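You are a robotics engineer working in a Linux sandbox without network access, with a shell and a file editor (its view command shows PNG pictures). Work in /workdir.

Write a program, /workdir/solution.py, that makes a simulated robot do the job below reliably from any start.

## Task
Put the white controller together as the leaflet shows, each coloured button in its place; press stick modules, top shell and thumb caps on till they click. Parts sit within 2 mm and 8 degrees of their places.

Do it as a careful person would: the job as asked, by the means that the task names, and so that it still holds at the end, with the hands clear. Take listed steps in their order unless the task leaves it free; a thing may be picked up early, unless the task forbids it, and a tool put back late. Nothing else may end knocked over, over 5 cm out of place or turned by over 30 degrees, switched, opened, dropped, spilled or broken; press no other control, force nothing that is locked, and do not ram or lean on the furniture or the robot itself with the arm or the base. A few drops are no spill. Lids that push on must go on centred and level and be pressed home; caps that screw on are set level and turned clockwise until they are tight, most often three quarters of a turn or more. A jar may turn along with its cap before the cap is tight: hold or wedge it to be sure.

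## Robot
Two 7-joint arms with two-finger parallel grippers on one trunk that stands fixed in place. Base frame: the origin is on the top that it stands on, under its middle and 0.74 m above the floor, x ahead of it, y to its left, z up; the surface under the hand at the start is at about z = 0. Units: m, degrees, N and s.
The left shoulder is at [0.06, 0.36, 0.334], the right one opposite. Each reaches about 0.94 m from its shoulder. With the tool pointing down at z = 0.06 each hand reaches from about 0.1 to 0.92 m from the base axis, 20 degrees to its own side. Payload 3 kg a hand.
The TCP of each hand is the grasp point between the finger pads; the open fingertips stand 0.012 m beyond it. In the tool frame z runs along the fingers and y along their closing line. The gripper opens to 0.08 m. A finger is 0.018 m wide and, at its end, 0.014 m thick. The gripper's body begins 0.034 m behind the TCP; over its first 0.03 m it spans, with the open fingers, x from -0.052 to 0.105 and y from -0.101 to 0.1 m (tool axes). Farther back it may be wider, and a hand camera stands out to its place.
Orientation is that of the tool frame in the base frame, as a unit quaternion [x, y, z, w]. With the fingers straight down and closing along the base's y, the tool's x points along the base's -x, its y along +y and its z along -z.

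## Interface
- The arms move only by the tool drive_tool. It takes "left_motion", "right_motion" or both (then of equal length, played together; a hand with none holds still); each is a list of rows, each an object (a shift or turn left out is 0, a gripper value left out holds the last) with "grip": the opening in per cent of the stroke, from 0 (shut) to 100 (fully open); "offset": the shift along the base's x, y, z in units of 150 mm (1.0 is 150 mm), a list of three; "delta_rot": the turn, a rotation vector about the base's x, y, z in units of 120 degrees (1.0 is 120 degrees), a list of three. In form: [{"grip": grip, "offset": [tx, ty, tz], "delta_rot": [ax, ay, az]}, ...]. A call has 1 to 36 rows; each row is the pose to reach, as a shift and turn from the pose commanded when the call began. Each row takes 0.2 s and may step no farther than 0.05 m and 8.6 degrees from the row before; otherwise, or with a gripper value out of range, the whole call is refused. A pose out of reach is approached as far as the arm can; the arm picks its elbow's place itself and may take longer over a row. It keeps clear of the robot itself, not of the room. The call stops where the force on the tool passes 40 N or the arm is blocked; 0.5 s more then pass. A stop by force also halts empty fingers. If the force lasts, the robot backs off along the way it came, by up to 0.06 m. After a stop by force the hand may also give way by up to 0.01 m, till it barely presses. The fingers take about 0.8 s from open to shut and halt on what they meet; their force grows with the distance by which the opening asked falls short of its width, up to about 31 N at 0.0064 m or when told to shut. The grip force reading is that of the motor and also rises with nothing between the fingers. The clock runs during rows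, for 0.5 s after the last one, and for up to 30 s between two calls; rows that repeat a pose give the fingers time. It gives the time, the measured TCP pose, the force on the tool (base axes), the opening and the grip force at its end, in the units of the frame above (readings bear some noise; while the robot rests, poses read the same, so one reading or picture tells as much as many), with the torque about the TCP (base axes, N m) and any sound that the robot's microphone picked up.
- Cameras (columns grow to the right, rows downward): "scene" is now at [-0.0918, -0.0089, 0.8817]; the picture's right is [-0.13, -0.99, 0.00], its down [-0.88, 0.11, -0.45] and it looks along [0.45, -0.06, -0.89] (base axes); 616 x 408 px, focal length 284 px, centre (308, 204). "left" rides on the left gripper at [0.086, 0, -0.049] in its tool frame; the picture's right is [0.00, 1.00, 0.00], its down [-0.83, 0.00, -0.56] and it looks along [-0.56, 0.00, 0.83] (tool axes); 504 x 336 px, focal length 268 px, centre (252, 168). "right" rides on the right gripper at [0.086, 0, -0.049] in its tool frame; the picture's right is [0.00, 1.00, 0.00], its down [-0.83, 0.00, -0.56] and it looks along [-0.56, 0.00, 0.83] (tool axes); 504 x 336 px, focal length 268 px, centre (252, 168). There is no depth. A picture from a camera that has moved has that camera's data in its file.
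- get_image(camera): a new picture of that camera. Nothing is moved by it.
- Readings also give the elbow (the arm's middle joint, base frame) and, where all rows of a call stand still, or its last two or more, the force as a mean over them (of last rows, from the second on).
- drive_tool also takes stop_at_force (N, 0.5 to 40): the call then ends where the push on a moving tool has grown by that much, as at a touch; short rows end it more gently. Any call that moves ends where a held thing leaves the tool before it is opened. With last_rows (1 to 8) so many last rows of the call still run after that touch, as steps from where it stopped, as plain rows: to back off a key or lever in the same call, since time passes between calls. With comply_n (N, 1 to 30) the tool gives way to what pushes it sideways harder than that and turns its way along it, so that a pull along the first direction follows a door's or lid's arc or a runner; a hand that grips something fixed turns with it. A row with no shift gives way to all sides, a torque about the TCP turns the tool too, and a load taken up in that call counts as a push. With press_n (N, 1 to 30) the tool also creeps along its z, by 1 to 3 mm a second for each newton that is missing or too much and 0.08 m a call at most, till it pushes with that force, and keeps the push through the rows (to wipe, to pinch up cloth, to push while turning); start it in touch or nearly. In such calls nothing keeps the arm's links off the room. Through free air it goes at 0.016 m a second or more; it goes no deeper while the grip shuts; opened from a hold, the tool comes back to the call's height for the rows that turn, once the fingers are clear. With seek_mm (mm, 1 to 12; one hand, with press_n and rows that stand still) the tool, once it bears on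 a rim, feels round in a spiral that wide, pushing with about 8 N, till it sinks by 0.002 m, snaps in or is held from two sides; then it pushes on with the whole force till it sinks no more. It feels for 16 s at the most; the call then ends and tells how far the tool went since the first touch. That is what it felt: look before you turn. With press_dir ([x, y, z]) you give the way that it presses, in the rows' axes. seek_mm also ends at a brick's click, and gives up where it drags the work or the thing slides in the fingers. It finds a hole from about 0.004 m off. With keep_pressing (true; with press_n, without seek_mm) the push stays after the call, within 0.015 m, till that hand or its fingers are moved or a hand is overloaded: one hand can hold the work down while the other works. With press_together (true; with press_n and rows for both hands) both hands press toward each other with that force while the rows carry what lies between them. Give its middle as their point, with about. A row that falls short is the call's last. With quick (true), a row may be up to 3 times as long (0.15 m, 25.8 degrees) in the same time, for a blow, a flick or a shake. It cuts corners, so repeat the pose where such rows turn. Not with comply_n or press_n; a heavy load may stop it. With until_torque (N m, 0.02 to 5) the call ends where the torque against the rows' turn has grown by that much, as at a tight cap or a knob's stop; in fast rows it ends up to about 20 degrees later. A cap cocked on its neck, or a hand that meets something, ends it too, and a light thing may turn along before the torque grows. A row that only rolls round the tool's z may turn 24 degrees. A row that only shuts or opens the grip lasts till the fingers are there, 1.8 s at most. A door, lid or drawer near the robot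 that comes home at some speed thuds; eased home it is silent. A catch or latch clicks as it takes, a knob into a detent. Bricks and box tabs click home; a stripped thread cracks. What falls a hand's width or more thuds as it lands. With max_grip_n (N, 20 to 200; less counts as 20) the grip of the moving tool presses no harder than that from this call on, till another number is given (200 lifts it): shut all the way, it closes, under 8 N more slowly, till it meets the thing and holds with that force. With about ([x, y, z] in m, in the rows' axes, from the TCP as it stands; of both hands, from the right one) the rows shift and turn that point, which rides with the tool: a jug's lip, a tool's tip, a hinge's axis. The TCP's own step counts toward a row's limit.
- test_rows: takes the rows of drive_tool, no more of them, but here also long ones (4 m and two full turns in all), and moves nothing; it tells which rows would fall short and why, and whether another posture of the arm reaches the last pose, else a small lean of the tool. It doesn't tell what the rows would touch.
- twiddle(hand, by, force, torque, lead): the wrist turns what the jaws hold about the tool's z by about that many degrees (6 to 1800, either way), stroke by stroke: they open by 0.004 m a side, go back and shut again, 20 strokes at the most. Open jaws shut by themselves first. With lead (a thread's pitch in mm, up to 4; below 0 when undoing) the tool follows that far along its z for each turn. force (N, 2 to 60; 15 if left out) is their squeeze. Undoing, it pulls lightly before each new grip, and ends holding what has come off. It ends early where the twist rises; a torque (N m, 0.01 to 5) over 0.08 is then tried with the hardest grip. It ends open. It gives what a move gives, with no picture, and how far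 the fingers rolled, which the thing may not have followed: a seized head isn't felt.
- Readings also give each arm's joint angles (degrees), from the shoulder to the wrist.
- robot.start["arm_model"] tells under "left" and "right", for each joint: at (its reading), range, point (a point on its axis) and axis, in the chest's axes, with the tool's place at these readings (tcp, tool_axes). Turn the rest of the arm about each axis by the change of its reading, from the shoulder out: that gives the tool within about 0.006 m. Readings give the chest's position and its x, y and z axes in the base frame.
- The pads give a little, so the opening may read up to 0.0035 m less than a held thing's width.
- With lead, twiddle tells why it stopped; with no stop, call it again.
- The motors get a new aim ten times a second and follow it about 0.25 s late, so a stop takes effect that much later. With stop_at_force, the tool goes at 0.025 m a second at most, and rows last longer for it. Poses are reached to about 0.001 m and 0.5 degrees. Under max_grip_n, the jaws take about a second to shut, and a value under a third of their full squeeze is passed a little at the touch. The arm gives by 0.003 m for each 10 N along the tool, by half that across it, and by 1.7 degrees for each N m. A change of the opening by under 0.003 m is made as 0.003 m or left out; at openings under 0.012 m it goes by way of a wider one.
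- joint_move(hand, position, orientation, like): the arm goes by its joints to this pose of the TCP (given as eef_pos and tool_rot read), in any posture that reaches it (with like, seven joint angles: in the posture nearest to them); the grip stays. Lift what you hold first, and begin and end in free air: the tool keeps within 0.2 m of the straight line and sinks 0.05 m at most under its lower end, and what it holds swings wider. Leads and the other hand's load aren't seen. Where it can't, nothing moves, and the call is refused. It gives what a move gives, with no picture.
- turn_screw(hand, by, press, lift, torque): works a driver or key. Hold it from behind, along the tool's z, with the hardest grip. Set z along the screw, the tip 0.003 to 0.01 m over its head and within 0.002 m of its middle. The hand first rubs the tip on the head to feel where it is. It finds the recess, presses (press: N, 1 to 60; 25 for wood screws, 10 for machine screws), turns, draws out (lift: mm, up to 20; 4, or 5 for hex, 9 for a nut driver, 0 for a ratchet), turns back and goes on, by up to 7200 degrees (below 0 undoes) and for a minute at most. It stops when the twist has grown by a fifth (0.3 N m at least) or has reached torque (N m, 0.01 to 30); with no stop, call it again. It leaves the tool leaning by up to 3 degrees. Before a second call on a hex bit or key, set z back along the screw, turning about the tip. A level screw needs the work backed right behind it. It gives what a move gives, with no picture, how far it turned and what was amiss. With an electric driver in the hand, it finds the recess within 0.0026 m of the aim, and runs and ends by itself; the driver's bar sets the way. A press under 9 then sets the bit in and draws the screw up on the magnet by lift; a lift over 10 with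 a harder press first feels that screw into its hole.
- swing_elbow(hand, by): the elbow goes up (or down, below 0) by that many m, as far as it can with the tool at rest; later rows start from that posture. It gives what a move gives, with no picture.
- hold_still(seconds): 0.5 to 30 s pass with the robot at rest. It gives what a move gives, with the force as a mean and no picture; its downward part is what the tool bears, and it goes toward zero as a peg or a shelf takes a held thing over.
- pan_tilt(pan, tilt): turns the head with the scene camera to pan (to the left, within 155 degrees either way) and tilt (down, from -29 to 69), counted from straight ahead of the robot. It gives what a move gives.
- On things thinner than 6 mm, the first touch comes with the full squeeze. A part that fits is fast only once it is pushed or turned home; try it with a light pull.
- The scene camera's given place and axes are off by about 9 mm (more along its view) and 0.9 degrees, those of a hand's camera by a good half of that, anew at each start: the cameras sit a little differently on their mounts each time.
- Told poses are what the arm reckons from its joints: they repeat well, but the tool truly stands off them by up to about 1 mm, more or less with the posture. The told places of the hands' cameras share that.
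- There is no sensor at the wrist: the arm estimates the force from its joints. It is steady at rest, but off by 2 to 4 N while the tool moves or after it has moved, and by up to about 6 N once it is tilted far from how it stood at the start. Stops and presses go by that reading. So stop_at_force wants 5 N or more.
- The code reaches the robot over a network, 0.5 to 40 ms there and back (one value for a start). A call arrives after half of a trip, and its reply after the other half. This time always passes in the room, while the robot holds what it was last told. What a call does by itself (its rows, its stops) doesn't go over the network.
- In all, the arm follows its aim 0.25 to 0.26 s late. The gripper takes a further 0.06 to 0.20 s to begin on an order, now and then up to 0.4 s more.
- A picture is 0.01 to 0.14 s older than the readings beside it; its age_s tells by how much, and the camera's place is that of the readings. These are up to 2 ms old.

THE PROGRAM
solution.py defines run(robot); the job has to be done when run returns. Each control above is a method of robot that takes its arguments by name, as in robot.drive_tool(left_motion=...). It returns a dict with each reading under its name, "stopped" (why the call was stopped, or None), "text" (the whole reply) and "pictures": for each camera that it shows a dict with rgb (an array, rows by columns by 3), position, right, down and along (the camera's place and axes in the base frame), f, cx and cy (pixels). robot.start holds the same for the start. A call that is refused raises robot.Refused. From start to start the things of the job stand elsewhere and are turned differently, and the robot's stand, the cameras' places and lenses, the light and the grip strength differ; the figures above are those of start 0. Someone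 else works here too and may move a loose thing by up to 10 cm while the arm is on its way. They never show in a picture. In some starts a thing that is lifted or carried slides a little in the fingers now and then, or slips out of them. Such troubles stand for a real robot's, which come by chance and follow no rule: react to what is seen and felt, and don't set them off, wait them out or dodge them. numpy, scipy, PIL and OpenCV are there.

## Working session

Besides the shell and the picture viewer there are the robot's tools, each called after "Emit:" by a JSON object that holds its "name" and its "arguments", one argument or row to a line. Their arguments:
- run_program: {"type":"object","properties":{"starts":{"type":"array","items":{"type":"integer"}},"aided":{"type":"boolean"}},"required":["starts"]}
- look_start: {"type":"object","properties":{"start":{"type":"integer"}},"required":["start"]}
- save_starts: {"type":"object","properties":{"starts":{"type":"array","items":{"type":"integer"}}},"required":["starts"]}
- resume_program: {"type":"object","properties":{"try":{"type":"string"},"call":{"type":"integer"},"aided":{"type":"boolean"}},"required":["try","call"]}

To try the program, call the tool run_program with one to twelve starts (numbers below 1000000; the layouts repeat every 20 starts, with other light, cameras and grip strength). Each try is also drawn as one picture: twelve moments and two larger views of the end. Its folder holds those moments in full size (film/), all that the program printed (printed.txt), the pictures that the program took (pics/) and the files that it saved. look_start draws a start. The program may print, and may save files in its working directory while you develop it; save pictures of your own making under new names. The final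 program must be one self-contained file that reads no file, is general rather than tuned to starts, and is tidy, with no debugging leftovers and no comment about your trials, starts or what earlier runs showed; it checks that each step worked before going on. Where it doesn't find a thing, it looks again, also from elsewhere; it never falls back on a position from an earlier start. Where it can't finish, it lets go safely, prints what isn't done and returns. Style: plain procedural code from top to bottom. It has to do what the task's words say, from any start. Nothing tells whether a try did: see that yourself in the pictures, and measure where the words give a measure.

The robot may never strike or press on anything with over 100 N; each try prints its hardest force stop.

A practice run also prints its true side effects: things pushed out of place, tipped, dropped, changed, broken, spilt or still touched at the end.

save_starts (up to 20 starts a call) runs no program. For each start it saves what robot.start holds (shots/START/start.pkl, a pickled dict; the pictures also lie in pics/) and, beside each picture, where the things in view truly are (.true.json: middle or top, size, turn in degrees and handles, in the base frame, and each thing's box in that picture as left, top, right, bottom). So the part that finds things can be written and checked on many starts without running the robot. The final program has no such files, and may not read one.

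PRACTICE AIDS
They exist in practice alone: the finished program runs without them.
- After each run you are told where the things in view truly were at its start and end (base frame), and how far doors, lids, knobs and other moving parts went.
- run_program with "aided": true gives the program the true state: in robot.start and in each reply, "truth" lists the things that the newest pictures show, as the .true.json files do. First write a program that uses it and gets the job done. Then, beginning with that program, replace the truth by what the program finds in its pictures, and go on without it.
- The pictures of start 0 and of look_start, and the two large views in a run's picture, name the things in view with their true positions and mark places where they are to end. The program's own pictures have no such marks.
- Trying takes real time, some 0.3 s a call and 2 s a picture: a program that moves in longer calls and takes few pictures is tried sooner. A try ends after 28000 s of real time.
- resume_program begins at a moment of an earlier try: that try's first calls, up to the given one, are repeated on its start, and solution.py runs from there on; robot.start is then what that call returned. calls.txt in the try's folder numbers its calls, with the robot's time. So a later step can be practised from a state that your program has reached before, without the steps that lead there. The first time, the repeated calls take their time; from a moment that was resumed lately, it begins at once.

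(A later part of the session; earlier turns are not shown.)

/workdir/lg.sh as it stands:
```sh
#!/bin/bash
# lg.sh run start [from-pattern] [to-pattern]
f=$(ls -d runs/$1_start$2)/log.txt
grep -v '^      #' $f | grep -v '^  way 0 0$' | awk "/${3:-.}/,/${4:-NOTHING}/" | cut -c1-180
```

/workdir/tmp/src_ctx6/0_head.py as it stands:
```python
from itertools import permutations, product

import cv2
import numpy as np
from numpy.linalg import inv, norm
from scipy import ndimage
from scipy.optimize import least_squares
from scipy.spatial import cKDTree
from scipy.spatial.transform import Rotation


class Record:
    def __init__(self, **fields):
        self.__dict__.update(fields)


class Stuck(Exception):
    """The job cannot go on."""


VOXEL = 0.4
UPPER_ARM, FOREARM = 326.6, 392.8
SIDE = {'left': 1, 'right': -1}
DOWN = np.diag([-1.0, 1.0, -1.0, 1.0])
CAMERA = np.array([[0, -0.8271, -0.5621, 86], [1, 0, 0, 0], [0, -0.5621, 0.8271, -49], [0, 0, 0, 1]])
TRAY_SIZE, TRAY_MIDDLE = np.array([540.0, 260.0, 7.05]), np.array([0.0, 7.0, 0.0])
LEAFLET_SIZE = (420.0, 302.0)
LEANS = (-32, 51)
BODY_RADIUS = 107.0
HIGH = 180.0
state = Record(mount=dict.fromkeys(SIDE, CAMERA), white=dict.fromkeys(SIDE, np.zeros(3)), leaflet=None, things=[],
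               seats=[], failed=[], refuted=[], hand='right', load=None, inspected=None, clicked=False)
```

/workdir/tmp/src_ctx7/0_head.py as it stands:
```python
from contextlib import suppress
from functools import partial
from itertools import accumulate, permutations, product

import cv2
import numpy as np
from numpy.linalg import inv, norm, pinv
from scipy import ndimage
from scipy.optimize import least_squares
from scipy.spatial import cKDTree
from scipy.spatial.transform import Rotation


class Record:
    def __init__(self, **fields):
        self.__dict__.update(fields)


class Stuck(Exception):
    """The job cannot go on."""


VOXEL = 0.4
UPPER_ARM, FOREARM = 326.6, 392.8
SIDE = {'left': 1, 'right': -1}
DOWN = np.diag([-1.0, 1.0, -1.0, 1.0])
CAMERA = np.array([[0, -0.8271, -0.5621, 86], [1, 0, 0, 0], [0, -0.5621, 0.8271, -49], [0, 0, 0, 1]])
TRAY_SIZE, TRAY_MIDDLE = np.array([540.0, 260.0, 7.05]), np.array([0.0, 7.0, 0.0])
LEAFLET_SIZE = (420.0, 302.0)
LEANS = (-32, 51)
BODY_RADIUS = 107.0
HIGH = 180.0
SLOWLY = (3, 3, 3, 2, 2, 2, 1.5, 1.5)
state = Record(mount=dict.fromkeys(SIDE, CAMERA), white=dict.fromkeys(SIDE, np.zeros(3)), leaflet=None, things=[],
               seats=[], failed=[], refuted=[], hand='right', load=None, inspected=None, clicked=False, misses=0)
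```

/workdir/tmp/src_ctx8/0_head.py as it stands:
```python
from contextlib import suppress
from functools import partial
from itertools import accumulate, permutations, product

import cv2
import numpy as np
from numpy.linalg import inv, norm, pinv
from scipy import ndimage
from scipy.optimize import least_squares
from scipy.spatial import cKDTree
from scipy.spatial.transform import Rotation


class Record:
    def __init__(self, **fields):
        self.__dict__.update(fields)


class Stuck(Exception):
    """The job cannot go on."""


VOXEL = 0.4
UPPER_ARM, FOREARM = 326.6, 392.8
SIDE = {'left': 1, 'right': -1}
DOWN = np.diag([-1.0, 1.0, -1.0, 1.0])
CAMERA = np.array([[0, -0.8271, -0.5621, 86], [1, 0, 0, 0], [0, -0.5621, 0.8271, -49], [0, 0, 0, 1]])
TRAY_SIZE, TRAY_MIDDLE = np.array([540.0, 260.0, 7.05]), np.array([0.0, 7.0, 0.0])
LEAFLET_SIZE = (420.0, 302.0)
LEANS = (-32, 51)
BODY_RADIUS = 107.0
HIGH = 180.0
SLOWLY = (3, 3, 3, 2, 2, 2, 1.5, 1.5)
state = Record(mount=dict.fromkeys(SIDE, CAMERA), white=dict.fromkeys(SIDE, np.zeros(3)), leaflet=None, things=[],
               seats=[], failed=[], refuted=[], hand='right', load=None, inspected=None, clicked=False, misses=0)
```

```bash
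cd /workdir; sed -n 1400,1842p solution.py
```

```text
        return True
    if is_stray(thing):
        seen = match_anyhow(thing.kind, views, middle_of(thing), 6, [thing.pose])
    else:
        seen = match_at(thing.kind, views, middle_of(thing), 12, 1.0 if shape.radius < 40 else 2.0, [thing.pose])
    if seen.score < 0.27:
        state.refuted.append(thing)
        return False
    if thing.kind.name.endswith(' button'):
        seen.pose = right_way_round(thing.kind, views, seen.pose)
    thing.pose, state.inspected = seen.pose, thing
    if tilt_of(seen.pose) < 0.1:
        pose = fit_pose(shape, views, seen.pose, [1, 1, 1.2, 0, 0, 8], SLOWLY)[0]
        thing.pose = with_true_turn(thing.kind, views, flat(*pose[:2, 3], seen.pose[2, 3], yaw_of(pose)))
    return True


# ---------------------------------------------------------------- keeping track of the assembly

def cover_of(thing):
    """What may hide a part of the assembly."""
    return [other for other in state.things if (other.seated or other is state.load) and other is not thing]


def fit_seated(thing, views, pose, spread, reaches=(3, 2, 1.5)):
    return fit_pose(thing.kind.shape, views, pose, spread, reaches, cover_of(thing))


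def blend(thing, pose, gain, along):
    """Take the thing that part of the way to a measured pose, and those others along with it."""
    change = gain * np.r_[(pose - thing.pose)[:2, 3], 0, 0, 0, wrap(yaw_of(pose) - yaw_of(thing.pose))]
    change = nudged(thing.pose, change) @ inv(thing.pose)
    for other in along:
        other.pose = change @ other.pose


def follow_assembly(views, radius):
    """Measure where the assembly is, looking for it within the radius. Gives its outer shell's pose as seen, or None."""
    seated = [thing for thing in state.things if thing.seated]
    shell = [thing for thing in seated if thing.kind.name.endswith('shell')][-1]
    tries = [nudged(shell.pose, [0, 0, z, 0, 0, yaw]) for z in (-0.7, 0.7) for yaw in np.linspace(-1, 1, 11) * radius / 3]
    guesses = scan(shell.kind.shape, views, tries, radius, 1 + radius / 60, 300, cover_of(shell))[:3]
    fits = [fit_seated(shell, views, start, [1.5, 1.5, 1, 0, 0, 1]) for start in [shell.pose] + [pose for _, pose in guesses]]
    pose, match = max(fits, key=lambda fit: fit[1] * (1.15 if fit is fits[0] else 1))
    if match < 0.3:
        return None
    blend(shell, pose, 1 if norm((pose - shell.pose)[:2, 3]) > 1.5 else 0.6, seated)
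    return pose


def realign(seat, views):
    """Measure where the seat is. Gives how far from the place so reckoned it shows, or None if it is not seen."""
    carrier, pose = carrier_of(seat), follow_assembly(views, 12)
    if seat.kind.name == 'cap':
        return None if pose is None else np.zeros(3)
    if seat.parent:
        pose, match = fit_seated(carrier, views, carrier.pose, [1.5, 1.5, 1, 0, 0, 0.7])
        if match < 0.22:
            return None
        blend(carrier, pose, 0.45, carried_by(carrier))
    return None if pose is None else (pose - carrier.pose)[:3, 3]


# ---------------------------------------------------------------- handling

def settle(hand, goal, tolerance=0.4):
    """Take up what the arm is short of the goal."""
    for share in (1, 0.7, 0.7):
        miss = goal[:3, 3] - tool_pose(hand)[:3, 3]
        if norm(miss[:2]) < tolerance and abs(miss[2]) < 0.8 or not shift(hand, *np.clip(miss * share, -2, 2), stop_at_force=8):
            break


def squeeze_for(width):
    return width - 8 if width > 18 else 0.0


def holding(hand):
    return opening(hand) > squeeze_for(state.load.width) + 1.5


def let_go(hand, gap):
    drive(hand, [state.aim[hand]] * 2, gap)
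    state.load = None
    shift(hand, z=12, step=4)


def reach_down(plan):
    """Bring the open fingers down beside the part, beside a thin one until they touch the floor. True if they are there."""
    hand, tool = plan.hand, plan.tool
    elsewhere = norm(rotvec_of(inv(state.aim[hand]) @ tool)) > 8 or norm((state.aim[hand] - tool)[:2, 3]) > 4
    if elsewhere and not travel(hand, frame((0, 0, 30)) @ tool, plan.gap):
        return False
    move(hand, frame((0, 0, state.aim[hand][2, 3] - tool[2, 3])) @ tool, grip=plan.gap, rest=1)
    if move(hand, frame((0, 0, 5)) @ tool, step=5, stop_at_force=8):
        settle(hand, frame((0, 0, 5)) @ tool, 0.6)
        shift(hand, z=-6.5 if plan.thing.kind.patch[2] < 4 or plan.way is not None else -5, step=1.7, stop_at_force=8)
    return norm((tool_pose(hand) - tool)[:3, 3]) < 2.7


def fit_held(views, held, spread, reaches):
    """The share of edges matched and the pose in the tool of the part in the hand."""
    def placed(values, view):
        return inv(state.mount[view.camera]) @ nudged(held, values, shape.middle)

    shape = state.load.kind.shape
    values, match = fit_edges(shape, views, placed, spread, reaches)
    return match, nudged(held, values, shape.middle)


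def grasp(plan):
    """Take the part, see how it shows between the fingers and lift it a little. True if it is in the hand."""
    hand, thing = plan.hand, plan.thing
    state.inspected = None
    if reach_down(plan):
        miss = (inv(plan.tool) @ tool_pose(hand))[:3, 3]
        if not drive(hand, [state.aim[hand]] * 2, squeeze_for(plan.width)):
            shift(hand, z=0.7, grip=squeeze_for(plan.width), rest=3)
        state.load, thing.width, thing.held = thing, plan.width, frame(-miss * [1, 0, 1]) @ plan.held
        if holding(hand) and opening(hand) < plan.width + 1:
            views = [photo(hand)]
            thing.match, thing.shown = max((fit_held(views, flat(x, 0) @ thing.held, [1, 0.5, 0.1, 0.3, 0.3, 1], (4, 3, 2, 1.5))
                                            for x in (0, -1.5, 1.5)), key=lambda fit: fit[0])
            if thing.match > 0.35 and norm((thing.shown - thing.held)[:3, 3]) > 3:
                thing.held = thing.shown
            shift(hand, z=10, step=4)
            state.misses = 0
            return True
    state.failed.append((hand, plan.tool))
    state.misses += 1
    let_go(hand, plan.gap)
    return False


def sits_firm(views):
    """True if the part shows in the fingers as it did before; otherwise its new place there is estimated."""
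    thing = state.load
    match, shown = fit_held(views, thing.shown, [0.7, 0.5, 0.1, 0.3, 0.3, 1], (3, 2, 1.5))
    if match > 0.6 * thing.match and norm((shown - thing.shown)[:3, 3]) < 1.1:
        return True
    starts = [nudged(thing.shown, [x, 0, z, 0, pitch, 0]) for x, z, pitch in product((-3, 0, 3), (0, 3, 6), (-12, 0, 12))]
    thing.match, shown = max((fit_held(views, start, [2, 0.5, 1, 1, 6, 1], (6, 4, 3, 2, 1.5)) for start in starts),
                             key=lambda fit: fit[0])
    if thing.match > 0.25:
        thing.held = thing.shown = shown
    return False


def put_down(hand):
    """Stand the held part at a free place, or else where it came from."""
    thing = state.load
    for _ in range(3):
        tool = plan_put_down(hand, thing, thing.held, thing.width + 8, free_spots(thing), obstacles())[1]
        tool = thing.pose @ inv(thing.held) if tool is None else tool
        if travel(hand, frame((0, 0, 12)) @ tool) and sits_firm([photo(hand)]) or not holding(hand):
            break
    kept = holding(hand)
    if kept:
        points = apply(state.aim[hand], np.vstack([apply(thing.held, thing.kind.shape.sparse), corners_of(hand_blocks(0))]))
        shift(hand, z=(floor_at(points) - points[:, 2]).max() + 0.2, step=2, stop_at_force=7)
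    thing.pose = tool_pose(hand) @ thing.held
    if tilt_of(thing.pose) < 25:
        thing.pose = flat(*thing.pose[:2, 3], floor_at(thing.pose[:3, 3]), yaw_of(thing.pose))
    let_go(hand, thing.width + 8)
    shift(hand, z=15)
    return kept


def push(plan):
    """Move a part that cannot be gripped where it lies a little way aside."""
    hand = plan.hand
    if reach_down(plan):
        shift(hand, *plan.way, step=2, **{'press_n': 6} if plan.on_top else {'stop_at_force': 7})
        state.aim[hand] = tool_pose(hand)
        shift(hand, *-plan.way[:2] / 20, 1.5)
    state.failed.append((hand, plan.tool))
    state.misses = 1
    shift(hand, z=25, step=8)


def press(hand, forces):
    """Push down, harder each time, until there is a click."""
    for force in forces:
        if not state.clicked:
            shift(hand, z=-3 - force / 3, step=1, stop_at_force=force)


def push_in(hand, seat, goal):
    """Lower the held part into its seat, feeling for the way in if it meets a rim. True if it went down."""
    def height():
        return tool_pose(hand)[2, 3] - goal[2, 3]

    kind = seat.kind
    shift(hand, z=-height() - 3, step=0.8, stop_at_force=8)
    if kind.seeks and height() > seat.proud + kind.clicks / 2 and holding(hand):
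        drive(hand, [state.aim[hand]] * 2, press_n=9, seek_mm=3)
        state.aim[hand] = tool_pose(hand)
        if norm((tool_pose(hand) - goal)[:2, 3]) > 3.2:
            return False
    if kind.clicks and height() < seat.proud + 0.5 and holding(hand):
        press(hand, (18, 26))
    return kind.clicks and state.clicked or height() < seat.proud - kind.clicks / 2


def insert(plan, seat):
    """Put the held part in its seat and let go. False if it is still in the hand or was lost."""
    hand, thing, kind = plan.hand, plan.thing, plan.thing.kind
    views = two_views(hand, seat_pose(seat) @ plan.turn @ inv(thing.held), kind.entry + 12)
    if not views or not holding(hand) or kind.shape.radius < 40 and realign(seat, views) is None:
        return False
    goal = seat_pose(seat) @ plan.turn @ inv(thing.held)
    if room(frame((0, 0, 1)) @ goal, hand_blocks(plan.width), obstacles()) < -1:
        return False
    state.clicked = False
    for nudge in [(0, 0)] * 2 + list(circle(1.3)[[0, 20, 7, 27, 13, 33]]):
        if not holding(hand) or not sits_firm(views):
            return False
        above = frame((*nudge, kind.entry + 1.5)) @ goal
        move(hand, above, step=6, stop_at_force=8)
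        settle(hand, above)
        if push_in(hand, seat, goal):
            thing.pose = seat_pose(seat) @ plan.turn
            let_go(hand, plan.width + 5)
            return True
        shift(hand, z=goal[2, 3] + kind.entry + 3 - state.aim[hand][2, 3], step=3, rest=2)
        views = [photo(hand)]
    return False


def check_seated(hand, thing, seat, tool):
    """Look at the part in its seat and note its pose. Gives that pose in the seat's frame, or None if it is not seen."""
    views = two_views(hand, tool, max(0, points_of(thing)[:, 2].max() + 20 - tool[2, 3]), 60)
    if not views:
        return None
    bias = None if thing.kind.name == 'top shell' else realign(seat, views)
    put = seat_pose(seat) @ squared(thing, seat)
    home = frame((0, 0, 0) if bias is None else bias) @ put
    fits = [fit_seated(thing, views, frame((0, 0, z)) @ home, [1.5, 1.5, 1.5, 4, 4, 8], SLOWLY) for z in (0, 2.5)]
    pose, match = fits[fits[1][1] > 1.25 * fits[0][1]]
    off = inv(home) @ with_true_turn(thing.kind, views, pose)
    thing.pose = put @ off
    return off if match > (0.22 if thing.kind.name.endswith(' button') else 0.3) else None


def press_home(hand, thing, seat, tool):
    """Push a part that is in place but has not clicked with the closed fingertips."""
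    top = thing.kind.shape.points[:, 2].max()
    for x, y in seat.press_at:
        above = tool_at(apply(thing.pose, (x, y, top + 24)), tool_numbers(hand, tool)[6])
        if not state.clicked and travel(hand, above, 0):
            shift(hand, z=-16, step=2, stop_at_force=8)
            press(hand, (24, 33))
            shift(hand, z=12, step=4)


def confirm(hand, thing, seat, tool):
    """True if the part that was put in has clicked or is seen to sit right; one yet to click is pressed home first."""
    put, clicks = squared(thing, seat), seat.kind.clicks
    off = None if clicks and state.clicked else check_seated(hand, thing, seat, tool)
    if off is not None and clicks and norm(off[:2, 3]) < 2.5:
        press_home(hand, thing, seat, tool)
        off = None if state.clicked else check_seated(hand, thing, seat, tool)
    if clicks and state.clicked:
        thing.pose = seat_pose(seat) @ put
        return True
    if off is None or norm(off[:2, 3]) > 2.5 or off[2, 3] > (0.8 if clicks else 2) or tilt_of(off) > 7.5:
        return False
    if seat.kind.period > 15 and abs(yaw_of(off)) > 5.5:
        return False
    thing.pose = seat_pose(seat) @ put @ flat(*off[:2, 3] / 2, 0, yaw_of(off) / 2)
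    return True


def carry_out(plan, seat):
    """Take the part and put it in its seat or down elsewhere. False if something went otherwise than planned."""
    hand, thing, stray = plan.hand, plan.thing, is_stray(plan.thing)
    if not grasp(plan):
        return False
    if plan.turn is not None and not stray and insert(plan, seat):
        if confirm(hand, thing, seat, thing.pose @ inv(thing.held)):
            thing.seated, seat.filled = True, thing
        return True
    if holding(hand):
        return put_down(hand) and plan.turn is None and not stray
    thing.pose = tool_pose(hand) @ thing.held
    let_go(hand, plan.gap)
    return False


def all_in_place(views):
    """True if the parts that lie loose and open to view still show in their seats; the seats of others count as open."""
    uncovered = [seat for seat in state.seats if seat.filled and seat.kind.name != 'battery' and not seat.kind.clicks
                 and len(carried_by(seat.filled)) == 1 and open_seats()[0].kind.name != 'cap']
    for seat in uncovered:
        thing = seat.filled
        pose, match = fit_seated(thing, views, thing.pose, [1, 1, 1, 4, 4, 2])
        if match < 0.32 or norm((pose - thing.pose)[:3, 3]) > 3 or tilt_of(pose) > 10:
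            thing.seated, seat.filled = False, None
    return all(seat.filled for seat in uncovered)


def look_again(variant):
    """Look the whole table over, and the assembly closely."""
    views = survey(variant)
    follow_assembly(views, 100)
    close = close_views()
    realign(open_seats()[0], close)
    find_loose_parts(views, close)
    found = [thing for thing in state.things if not thing.seated]
    if len(found) == len(open_seats()) and not any(map(is_stray, found)) and not all_in_place(close):
        find_loose_parts(views, close)


def take_step(seat):
    """Do the next thing that helps to fill the seat. False after a mishap."""
    if seat.kind.name == 'top shell' and seat.steps == 0:
        views = close_views()
        realign(seat, views)
        return all_in_place(views)
    for thing in wanted_for(seat):
        if not thing.checked and lies_in(thing, seat):
            tools = [seat_pose(seat) @ hold_at(turn, 0, seat.kind.tips[0]) for turn, _, _ in seat.kind.grips]
            state.clicked, thing.checked = False, True
            if confirm(state.hand, thing, seat, min(tools, key=partial(strain, state.hand))):
                thing.seated, seat.filled = True, thing
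            return True
    plan = state.misses < 3 and choose_plan(seat) or next(filter(None, map(plan_push, wanted_for(seat))), None)
    if not plan:
        state.refuted, state.misses = state.refuted + wanted_for(seat), 0
    elif state.inspected is not plan.thing or plan.hand != state.hand:
        return inspect(plan)
    elif plan.way is None:
        return carry_out(plan, seat)
    else:
        push(plan)
    return False


def assemble():
    """Fill the seats in their order; after each mishap, look everything over again."""
    while open_seats():
        seat = open_seats()[0]
        if not take_step(seat):
            seat.mishaps += 1
            look_again(seat.mishaps)
        seat.steps += 1
        if not seat.filled and (seat.mishaps > 10 or seat.steps > 50):
            raise Stuck('the ' + seat.kind.name + ' could not be put in')


# ---------------------------------------------------------------- the job

def make_seats(buttons):
    """The seats in the order of the leaflet, each given in the frame of the part that carries it."""
    seats = []

    def add(name, x, y, z, on=None, proud=1.6, press_at=((0, 0),)):
        seats.append(Record(kind=state.kinds[name], pose=flat(x, y, z), parent=on, proud=proud, press_at=press_at,
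                            filled=None, steps=0, mishaps=0))
        return seats[-1]

    add('battery', 0, -3, 2.9)
    add('motor', -58.5, -48, 2.9)
    add('motor', 58.5, -48, 2.9)
    board = add('board', 0, 0, 12.1, proud=2.5)
    modules = [add('module', x, -13, 3.4, board, proud=1.9) for x in (-15, 15)]
    add('direction pad', -42, 4, 3.4, board)
    pad = add('button pad', 42, 4, 3.4, board)
    for kind, (x, y) in zip(buttons, ((-12.5, 0), (0, 12.5), (12.5, 0), (0, -12.5))):
        add(kind.name, x, y, 2, pad, proud=2.2)
    add('top shell', 0, 0, 13.3, proud=3.3, press_at=((0, 14), (-58, -14), (60, -18)))
    for module in modules:
        add('cap', 0, 0, 15.4, module, proud=4.2)
    return seats


def calibrate(hand):
    """Find how the hand's camera sits; gives the lower shell's pose as measured by that."""
    shell = state.things[0]
    for distance in (170, 200):
        views = [look(hand, apply(shell.pose, (0, -13, 8)), -yaw * SIDE[hand], lean, distance)
                 for yaw, lean in ((-30, 0), (10, 30), (90, 0), (135, 30), (180, 0))]
        pose, match = fit_mount(hand, shell.kind.shape, views, shell.pose)
        if match > 0.3:
            return flat(*pose[:3, 3], yaw_of(pose))
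    raise Stuck('the lower shell could not be measured')


def read_leaflet():
    """Find the leaflet, and read from it where each button goes."""
    for distance in (400, 340, 460):
        views = [look('left', apply(state.base, (0, 255, 170)), yaw, -25, distance) for yaw in (-25, 5)]
        leaflet, match = find_leaflet(views)
        if match > 0.3:
            state.leaflet = leaflet
            buttons = read_buttons(views + [look('left', apply(leaflet, (129.5, 64.5, 0)), -15, -5, 220)])
            if buttons:
                return buttons
    raise Stuck('the leaflet could not be read')


def look_over():
    """Find the lower shell, the leaflet and the parts."""
    for hand in SIDE:
        shift(hand, z=max(0, 330 - state.aim[hand][2, 3]))
    park('left')
    for variant in range(4):
        views = survey(variant)
        by_hand = [[view for view in views if view.camera == hand] for hand in SIDE]
        for own in by_hand:
            balance_white(own)
        shells = [thing for own in by_hand for thing in find_parts(own, [state.kinds['lower shell']], [])]
        if shells:
            break
    else:
        raise Stuck('the lower shell was not found')
    shell = Record(kind=shells[0].kind, pose=max(shells, key=lambda thing: thing.score).pose, seated=True)
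    state.base, state.things = shell.pose, [shell]
    state.base = shell.pose = calibrate('left')
    state.seats = make_seats(read_leaflet())
    change = inv(shell.pose) @ calibrate('right')
    share = 0.5 if norm(change[:3, 3]) < 2.5 else 1
    state.base = shell.pose = shell.pose @ flat(*share * change[:3, 3], share * yaw_of(change))
    for own in by_hand:
        balance_white(own)
    find_loose_parts(views)


def run(robot):
    state.robot, state.reading, state.kinds = robot, robot.start, make_kinds()
    state.arms = robot.start['arm_model']
    state.aim = {hand: tool_pose(hand) for hand in SIDE}
    state.base = flat(340, 0, 7, -90)
    try:
        look_over()
        assemble()
    except (Stuck, robot.Refused) as reason:
        left = ', '.join(seat.kind.name for seat in open_seats()) or 'everything'
        print('Not finished:', reason, '- still to be put in:', left)
    with suppress(Stuck, robot.Refused):
        if state.load:
            put_down(state.hand)
        park(state.hand)
```

```bash
cd /workdir; head -12 src/0_head.py; for f in src/*.py; do awk -v f=$f 'length>120{print f":"NR": "length}' $f; done | wc -l;  for f in src/*.py; do awk -v f=$f 'length>125{print f":"NR": "length}' $f; done; cat ed.py; python -m pyflakes solution.py 2>&1 | head
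```

```text
from contextlib import suppress
from functools import partial
from itertools import accumulate, permutations, product, takewhile

import cv2
import numpy as np
from numpy.linalg import inv, norm, pinv
from scipy import ndimage
from scipy.optimize import least_squares
from scipy.spatial import cKDTree
from scipy.spatial.transform import Rotation

67
src/a_geom.py:107: 126
src/b_models.py:9: 127
src/b_models.py:10: 161
src/b_models.py:11: 136
src/b_models.py:14: 156
src/b_models.py:18: 158
src/b_models.py:23: 167
src/b_models.py:24: 129
src/b_parts.py:21: 131
src/b_parts.py:29: 139
src/c_fit.py:163: 126
src/d_arm.py:128: 142
src/e_see.py:93: 126
src/e_see.py:113: 130
src/e_see.py:132: 137
src/e_see.py:177: 127
src/e_see.py:186: 130
src/e_see.py:243: 129
src/e_see.py:254: 135
src/e_see.py:308: 136
src/f_plan.py:8: 134
src/f_plan.py:145: 139
src/f_plan.py:159: 136
src/f_plan.py:168: 126
src/f_plan.py:212: 129
src/g_act.py:61: 154
src/g_act.py:132: 128
src/g_act.py:138: 140
src/g_act.py:155: 189
src/g_act.py:193: 126
src/g_act.py:209: 143
src/g_act.py:222: 128
src/g_act.py:275: 128
src/g_act.py:408: 140
src/g_act.py:466: 162
src/g_act.py:500: 194
def sub(f,a,b,n=1):
    f='/workdir/src/'+f; s=open(f).read(); assert s.count(a)>=1,(f,a); open(f,'w').write(s.replace(a,b) if n==0 else s.replace(a,b,n))
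def between(f,a,b,new):
    f='/workdir/src/'+f; s=open(f).read(); i=s.index(a); j=s.index(b,i) if b else len(s); open(f,'w').write(s[:i]+new+s[j:])
python3.13: No module named pyflakes
```

```bash
cd /workdir; ./lg.sh 034 58 | tail -60 | cut -c1-200
```

```text
  found module [236.93 -95.92  13.6 ] tilt 96 score 0.43
  found direction pad [ 276.18 -243.52   14.17] tilt 32 score 0.40
  found purple button [359.97 -39.73  15.77] tilt 0 score 0.47
  found battery [232.82  33.01  12.72] tilt 14 score 0.59
  plan battery left push [ 198.35    4.09   32.84    0.      0.      0.   -230.  ] 70
  way 0.7 rows [106, 106, 106, 71, 71, 71] j3 14
  seen battery [233.45  31.93  11.27] moved [ 0.63 -1.09 -1.45] tilt 0.0 yaw 87 score 0.57
  plan battery left push [ 198.96    2.93   27.77    0.      0.      0.   -230.  ] 70
  PUSH [ 198.96    2.93   27.77    0.      0.      0.   -230.  ] [-22.98 -19.28   0.  ] True
  way -1.1 joints [53, 90, 90, 191, 191, 191] j3 14
  way -1.1 joints [191, 191, 191, 191, 191, 191] j3 3
  way -1.1 joints [191, 191, 191, 420, 420, 420] j3 -1
  way -1.1 joints [420, 420, 420, 191, 191, 191] j3 -1
  way -1.1 joints [191, 191, 191, 191, 191, 191] j3 1
  way -1.1 joints [191, 191, 191, 191, 191, 191] j3 0
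  assembly 0.44 [-0.45  0.56 -0.25] 0.10
  way -1.1 joints [191, 191, 191, 106, 106, 106] j3 -2
  way 0.0 rows [106, 106, 106, 96, 96, 96] j3 -1
  way 0.8 rows [96, 96, 96, 130, 106, 106] j3 10
  assembly 0.60 [ 0.63 -0.5   0.32] -0.48
  found top shell [347.29 209.98  16.42] tilt 0 score 0.70
  found board [233.65 214.64  10.32] tilt 0 score 0.64
  found battery [215.59  18.78  11.27] tilt 0 score 0.77
  found button pad [ 398.09 -230.56   10.42] tilt 0 score 0.60
  found cap [207.8  -98.15  14.47] tilt 0 score 0.59
  found cap [ 208.45 -148.12   14.47] tilt 0 score 0.58
  found direction pad [ 275.84 -243.39   15.9 ] tilt 26 score 0.51
  found module [243.33 -91.58  15.2 ] tilt 91 score 0.55
  found orange button [441.75 192.15   4.27] tilt 88 score 0.55
  found motor [ 412.81 -119.59   19.17] tilt 0 score 0.44
  found motor [436.08 135.06  12.12] tilt 0 score 0.43
  found module [ 265.28 -149.1    18.27] tilt 0 score 0.40
  found teal button [424.52  27.84  15.77] tilt 0 score 0.44
  found purple button [360.61 -39.06  15.77] tilt 0 score 0.37
  found yellow button [402.04 -38.79  15.77] tilt 0 score 0.31
  plan battery right move [215.14  10.79  20.47   0.     0.     0.    86.75] 40
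  way 0.0 rows [106, 106, 106, 63, 63, 63] j3 21
  seen battery [216.92  17.34  11.27] moved [ 1.33 -1.44  0.  ] tilt 0.0 yaw 86 score 0.64
  plan battery right move [216.81  15.31  20.47   0.     0.     0.    86.23] 40
  way 0.0 rows [35, 55, 55, 55, 55, 50] j3 4
  taken 0.54 [-0.59 -0.14 -0.04] gap 29.2
  put down [366.21  28.9   20.4    0.     0.     0.     0.  ] tilt 0.0
  way 0.0 rows [30, 56, 56, 56, 56, 32] j3 4
  held 0.80 [ 0.1  -0.05 -0.02] [-0.02 -0.08  0.13]
  plan battery right direct [368.19  29.21  23.27   0.     0.     0.    90.23] 56
  way 0.0 rows [48, 55, 55, 63, 63, 63] j3 -12
  seen battery [368.61  29.    11.27] moved [ 0.42 -0.21  0.  ] tilt 0.0 yaw -0 score 0.61
  plan battery right direct [368.62  28.95  23.27   0.     0.     0.    89.92] 56
  taken 0.76 [ 0.06 -0.12  0.02] gap 45.1
  way 0.8 rows [33, 59, 130, 69, 69, 69] j3 4
  assembly 0.52 [ 0.87 -0.6   0.62] 0.03
  held 0.77 [ 0.02 -0.02  0.02] [-0.   -0.11 -0.01]
  way 0.4 rows [38, 55, 55, 66, 66, 66] j3 14
  assembly 0.50 [ 0.22 -0.43  0.72] -0.24
  CHECK battery 0.77 [ 0.52 -0.12  0.06] [0.44 0.31 0.04] False 0.77 0.39
  way 0.0 rows [38, 55, 55, 106, 106, 106] j3 15
  way 0.0 rows [106, 106, 106, 96, 96, 96] j3 -9
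  way 0.0 rows [96, 96, 96, 106, 106, 106] j3 -0
STUCK DONE
  way -0.8 joints [106, 106, 130, 420, 420, 420] j3 14
```

```bash
cd /workdir; cp -r src tmp/src_ctx10_pre; for f in src/*.py; do awk -v f=$f 'length>120 && $0 !~ /#dev$/ {print f":"NR":"$0}' $f; done | sed 's/^src\///'
```

```text
a_geom.py:107:            rows.append(np.r_[loop[k] + tangent * (s - lengths[k]), tangent, first[k], second[k], first[k] @ second[k] < 0.8])
a_geom.py:115:    """Edge samples, a voxel grid, points inside and sparse points on the outside of a part made of prisms: (outline, low,
a_geom.py:126:                cv2.fillPoly(layer, [np.round((cut - least[:2] + 1) / VOXEL * 16).astype(np.int32)], int(filled), shift=4)
a_geom.py:131:    return Record(points=rows[:, :3], tangents=rows[:, 3:6], first=rows[:, 6:9], second=rows[:, 9:12], sharp=rows[:, 12] > 0,
b_models.py:8:    lower += [(circle(3.9, x, 20), 2.9, 13.7) for x in (-30, 24)] + [(circle(1.5, x, 20), 13.7, 19.5) for x in (-30, 24)]
b_models.py:9:    lower += [(box(32, 1.4, 0, y), 2.9, 6.2) for y in (-19.3, 13.3)] + [(box(1.4, 21, x, -3), 2.9, 6.2) for x in (-24.6, 24.6)]
b_models.py:10:    lower += [(box(14, 2, 0, -25.3), 9.3, 16.6)] + [(box(12, 2, x, 25.2), 9.3, 16.6) for x in (-44, 44)] + [(box(2, 12, x, 3), 9.3, 16.6) for x in (-66.1, 66.1)]
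b_models.py:11:    top = [(outline, 0, 18.3), (cross(12.8, 4.7, -42)[::-1], 15.7, 18.3)] + [(circle(7.9, x, -13)[::-1], 15.7, 18.3) for x in (-15, 15)]
b_models.py:13:    board = [(box(126.3, 46.3, 0, 0.22, radius=10), 1.3, 3.6)] + [(circle(2.1, x, 20)[::-1], 1.3, 3.6) for x in (-30, 24)]
b_models.py:14:    board += ribs(-42, 4, 24.6, 15, 3.6, 6.1) + ribs(-15, -13, 18.3, 11, 3.6, 5.6) + ribs(15, -13, 18.3, 11, 3.6, 5.6) + ribs(42, 4, 35.4, 14, 3.6, 6.1, 45)
b_models.py:18:    module = [(box(16, 16), 0, 11.5), (box(9, 16.1), 3, 10), (box(16.1, 9), 3, 10), (box(12, 12), 11.5, 12), (circle(3.4), 12, 15.5), (circle(2.0), 15.5, 22)]
b_models.py:23:            'battery': build([(box(46, 30, radius=0.5), 0, 8)]), 'motor': build(motor), 'motor mark': build([(weight, 23.4, 23.8)], 0.5), 'module': build(module, 0.7),
b_models.py:24:            'direction pad': build([(box(22.2, 22.2, radius=1.5), 0, 2.5), (cross(12, 4), 2.5, 18.5)]), 'button pad': build(pad),
b_parts.py:21:    hues = {'teal': (-0.65, -0.72, 0), 'yellow': (-0.45, 0.25, -1.24), 'purple': (-0.55, 0.31, 0.63), 'orange': (-0.6, 0.61, -0.7)}
b_parts.py:25:        kind('board', (-0.6, -0.6, -0.34), 360, (0,), square(46.3)[1::2], (6, 1.3, 3.6), (0.9,), (20, -20, 26, -26), 6.5),
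b_parts.py:29:        kind('module', [(-0.05, 0.01, -0.08), (-0.1, -0.12, -0.15)], 90, (0, 90), square(16), (8, 0, 11.5), (3.5, 6), (0, 3, -3), 3, True),
c_fit.py:37:        index = index[~hidden(other.kind.shape, apply(to_other @ to_camera, shape.points[index]), to_other[:3, 3], 130.0)]
c_fit.py:163:            single = fit_pose(shape, [view], scan(shape, [view], tries, radius)[0][1], [2, 2, 2, 0.2, 0.2, 1], (3, 2, 1.5))[0]
d_arm.py:125:        now, *ahead = (leeway(hand, angles) for angles in postures_along(hand, joint_angles(hand), [state.aim[hand]] + part))
e_see.py:43:    """How like the kind's the colours at that pose are; less for a part that is partly out of sight in all the views."""
e_see.py:93:    lines = [cv2.morphologyEx(total / weight, cv2.MORPH_OPEN, np.ones(size)) for size in ((1, window // 2), (window // 2, 1))]
e_see.py:113:    ranks = [blob * colour_match(kind, views, frame(spot - kind.shape.middle)) for spot, blob in zip(points[peaks], blobs[peaks])]
e_see.py:132:    return [flat(*spot[:2], floor) @ frame(-apply(turn, shape.middle) * [1, 1, 0] - [0, 0, apply(turn, shape.sparse)[:, 2].min()]) @ turn
e_see.py:177:    return (1 - buried(apply(pose, shape.inside)).mean()) ** 2 * (1 if touches else 0.5) * (0.85 if tilt_of(pose) > 135 else 1)
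e_see.py:186:                  for yaw in range(0, 360, 30) for tilt in (45, 135) for roll in range(0, kind.period, max(45, kind.period // 4))]
e_see.py:189:    best = [pose for k, pose in enumerate(scanned) if not any(much_alike(shape, pose, other) for other in scanned[:k])][:8]
e_see.py:199:        if twin.seated and twin.kind.shape is shape and norm(middle_of(thing) - middle_of(twin)) < 0.6 * shape.size[0] + 2:
e_see.py:234:    odds = matches ** (1 if 45 < tilt_of(pose) < 135 else 2.5) / sum(outline_misses(kind, view, poses) for view in views)
e_see.py:243:    alike = np.prod([np.where(seen, likeness(kind, colours, True), 0.3) for colours, seen in sights], 0).reshape(cells.shape[:3])
e_see.py:254:        best = max(best, match_anyhow(kind, views, spot, 5 + 0.6 * kind.shape.radius), key=lambda thing: thing.score * doubt_of(thing))
e_see.py:277:    sheet = build([(box(width, height, 0, height / 2), -1, 0)] + [(box(w, h, x, y), 0, 0.1) for x, y, w, h in panels], 6.0)
e_see.py:294:    """The best of the candidates, no more of a kind than are wanted, that overlap neither each other nor known things."""
e_see.py:308:        for spot in likely_spots(kind, views, contrast_map(views, 400, kind) if large else contrast, known + sure)[:2 if large else 24]:
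f_plan.py:8:    pegs = [(*point, 7) for peg in ((-34.7, 34.6), (34.7, 34.6), (-76.2, 3), (76.2, 3), (0, -34.5)) for point in circle(4, *peg)[::4]]
f_plan.py:47:        spares.append([(25 + SIDE[hand] * (shoulder(hand) - elbow)[1]) / 1.5, bend - 30, 2 * (170 - bend), 100 - abs(twist),
f_plan.py:48:                       fold + 24, 150 - abs(roll + 45), (wrist[2] - 100) / 2, 470 - abs(apply(inv(state.base), wrist)[0]),
f_plan.py:67:    return cost + 10 / distance + 8 * sum(norm(change[:3, 3]) < 18 and norm(rotvec_of(change)) < 20 for change in changes)
f_plan.py:145:            plan = dict(hand=hand, thing=thing, width=width, tool=level @ hold, held=inv(hold), turn=flat(0, 0, 0, other - turn), way=None)
f_plan.py:151:    """The lean at which to put down a part so that it ends as upright as can be, how far it must then fall, and a cost."""
f_plan.py:159:            fall = max(0, apply(tool @ held, kind.shape.sparse)[:, 2].min() - apply(tool, corners_of(hand_blocks(0)))[:, 2].min() + 0.8)
f_plan.py:168:    patch = np.array([(x, 0, z) for x in np.linspace(-half, half, 1 + min(int(half), 6)) for z in np.linspace(low, high, 12)])
f_plan.py:179:        for lean, along, lift in product((-32, -22, -11, 0, 13, 26, 39, 51), range(-14, 15, 2), (1.2, 3, 5.5, 8.8, 11.5)):
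f_plan.py:212:            cost += min(pose_cost(other, tool_at(spot + (0, 0, 18), heading((tool @ held)[:3, 2]) + flip, lean), gap + 15, cloud)
f_plan.py:243:            options += [(cost + arms[key] + extra, Record(hand=hand, thing=thing, width=width, gap=width + play, tool=tool,
f_plan.py:282:            options += [(cost + extra + change_cost(hand, tool), Record(hand=hand, thing=thing, gap=70, tool=tool, way=way,
f_plan.py:291:    return sorted(things, key=lambda thing: norm(middle_of(thing) - seat_pose(seat)[:3, 3]) * (thing is not state.inspected))
f_plan.py:306:        for other, ignored in [(other, [other]) for other in neighbours] + [(other, neighbours) for other in neighbours]:
g_act.py:62:    clear = not leg or glide(hand, way[1:leg + 1], grip) and (swing(hand, way[leg + 1]) or not state.reading.get('stopped'))
g_act.py:188:    """Measure where the assembly is, looking for it within the radius. Gives its outer shell's pose as seen, or None."""
g_act.py:191:    tries = [nudged(shell.pose, [0, 0, z, 0, 0, yaw]) for z in (-0.7, 0.7) for yaw in np.linspace(-1, 1, 11) * radius / 3]
g_act.py:193:    fits = [fit_seated(shell, views, start, [1.5, 1.5, 1, 0, 0, 1]) for start in [shell.pose] + [pose for _, pose in guesses]]
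g_act.py:222:        if norm(miss[:2]) < tolerance and abs(miss[2]) < 0.8 or not shift(hand, *np.clip(miss * share, -2, 2), stop_at_force=8):
g_act.py:241:    """Bring the open fingers down beside the part, beside a thin one until they touch the floor. True if they are there."""
g_act.py:275:            thing.match, thing.shown = max((fit_held(views, flat(x, 0) @ thing.held, [1, 0.5, 0.1, 0.3, 0.3, 1], (4, 3, 2, 1.5))
g_act.py:297:    starts = [nudged(thing.shown, [x, 0, z, 0, pitch, 0]) for x, z, pitch in product((-3, 0, 3), (0, 3, 6), (-12, 0, 12))]
g_act.py:318:        points = apply(state.aim[hand], np.vstack([apply(thing.held, thing.kind.shape.sparse), corners_of(hand_blocks(0))]))
g_act.py:397:    """Look at the part in its seat and note its pose. Gives that pose in the seat's frame, or None if it is not seen."""
g_act.py:460:    """True if the parts that lie loose and open to view still show in their seats; the seats of others count as open."""
```

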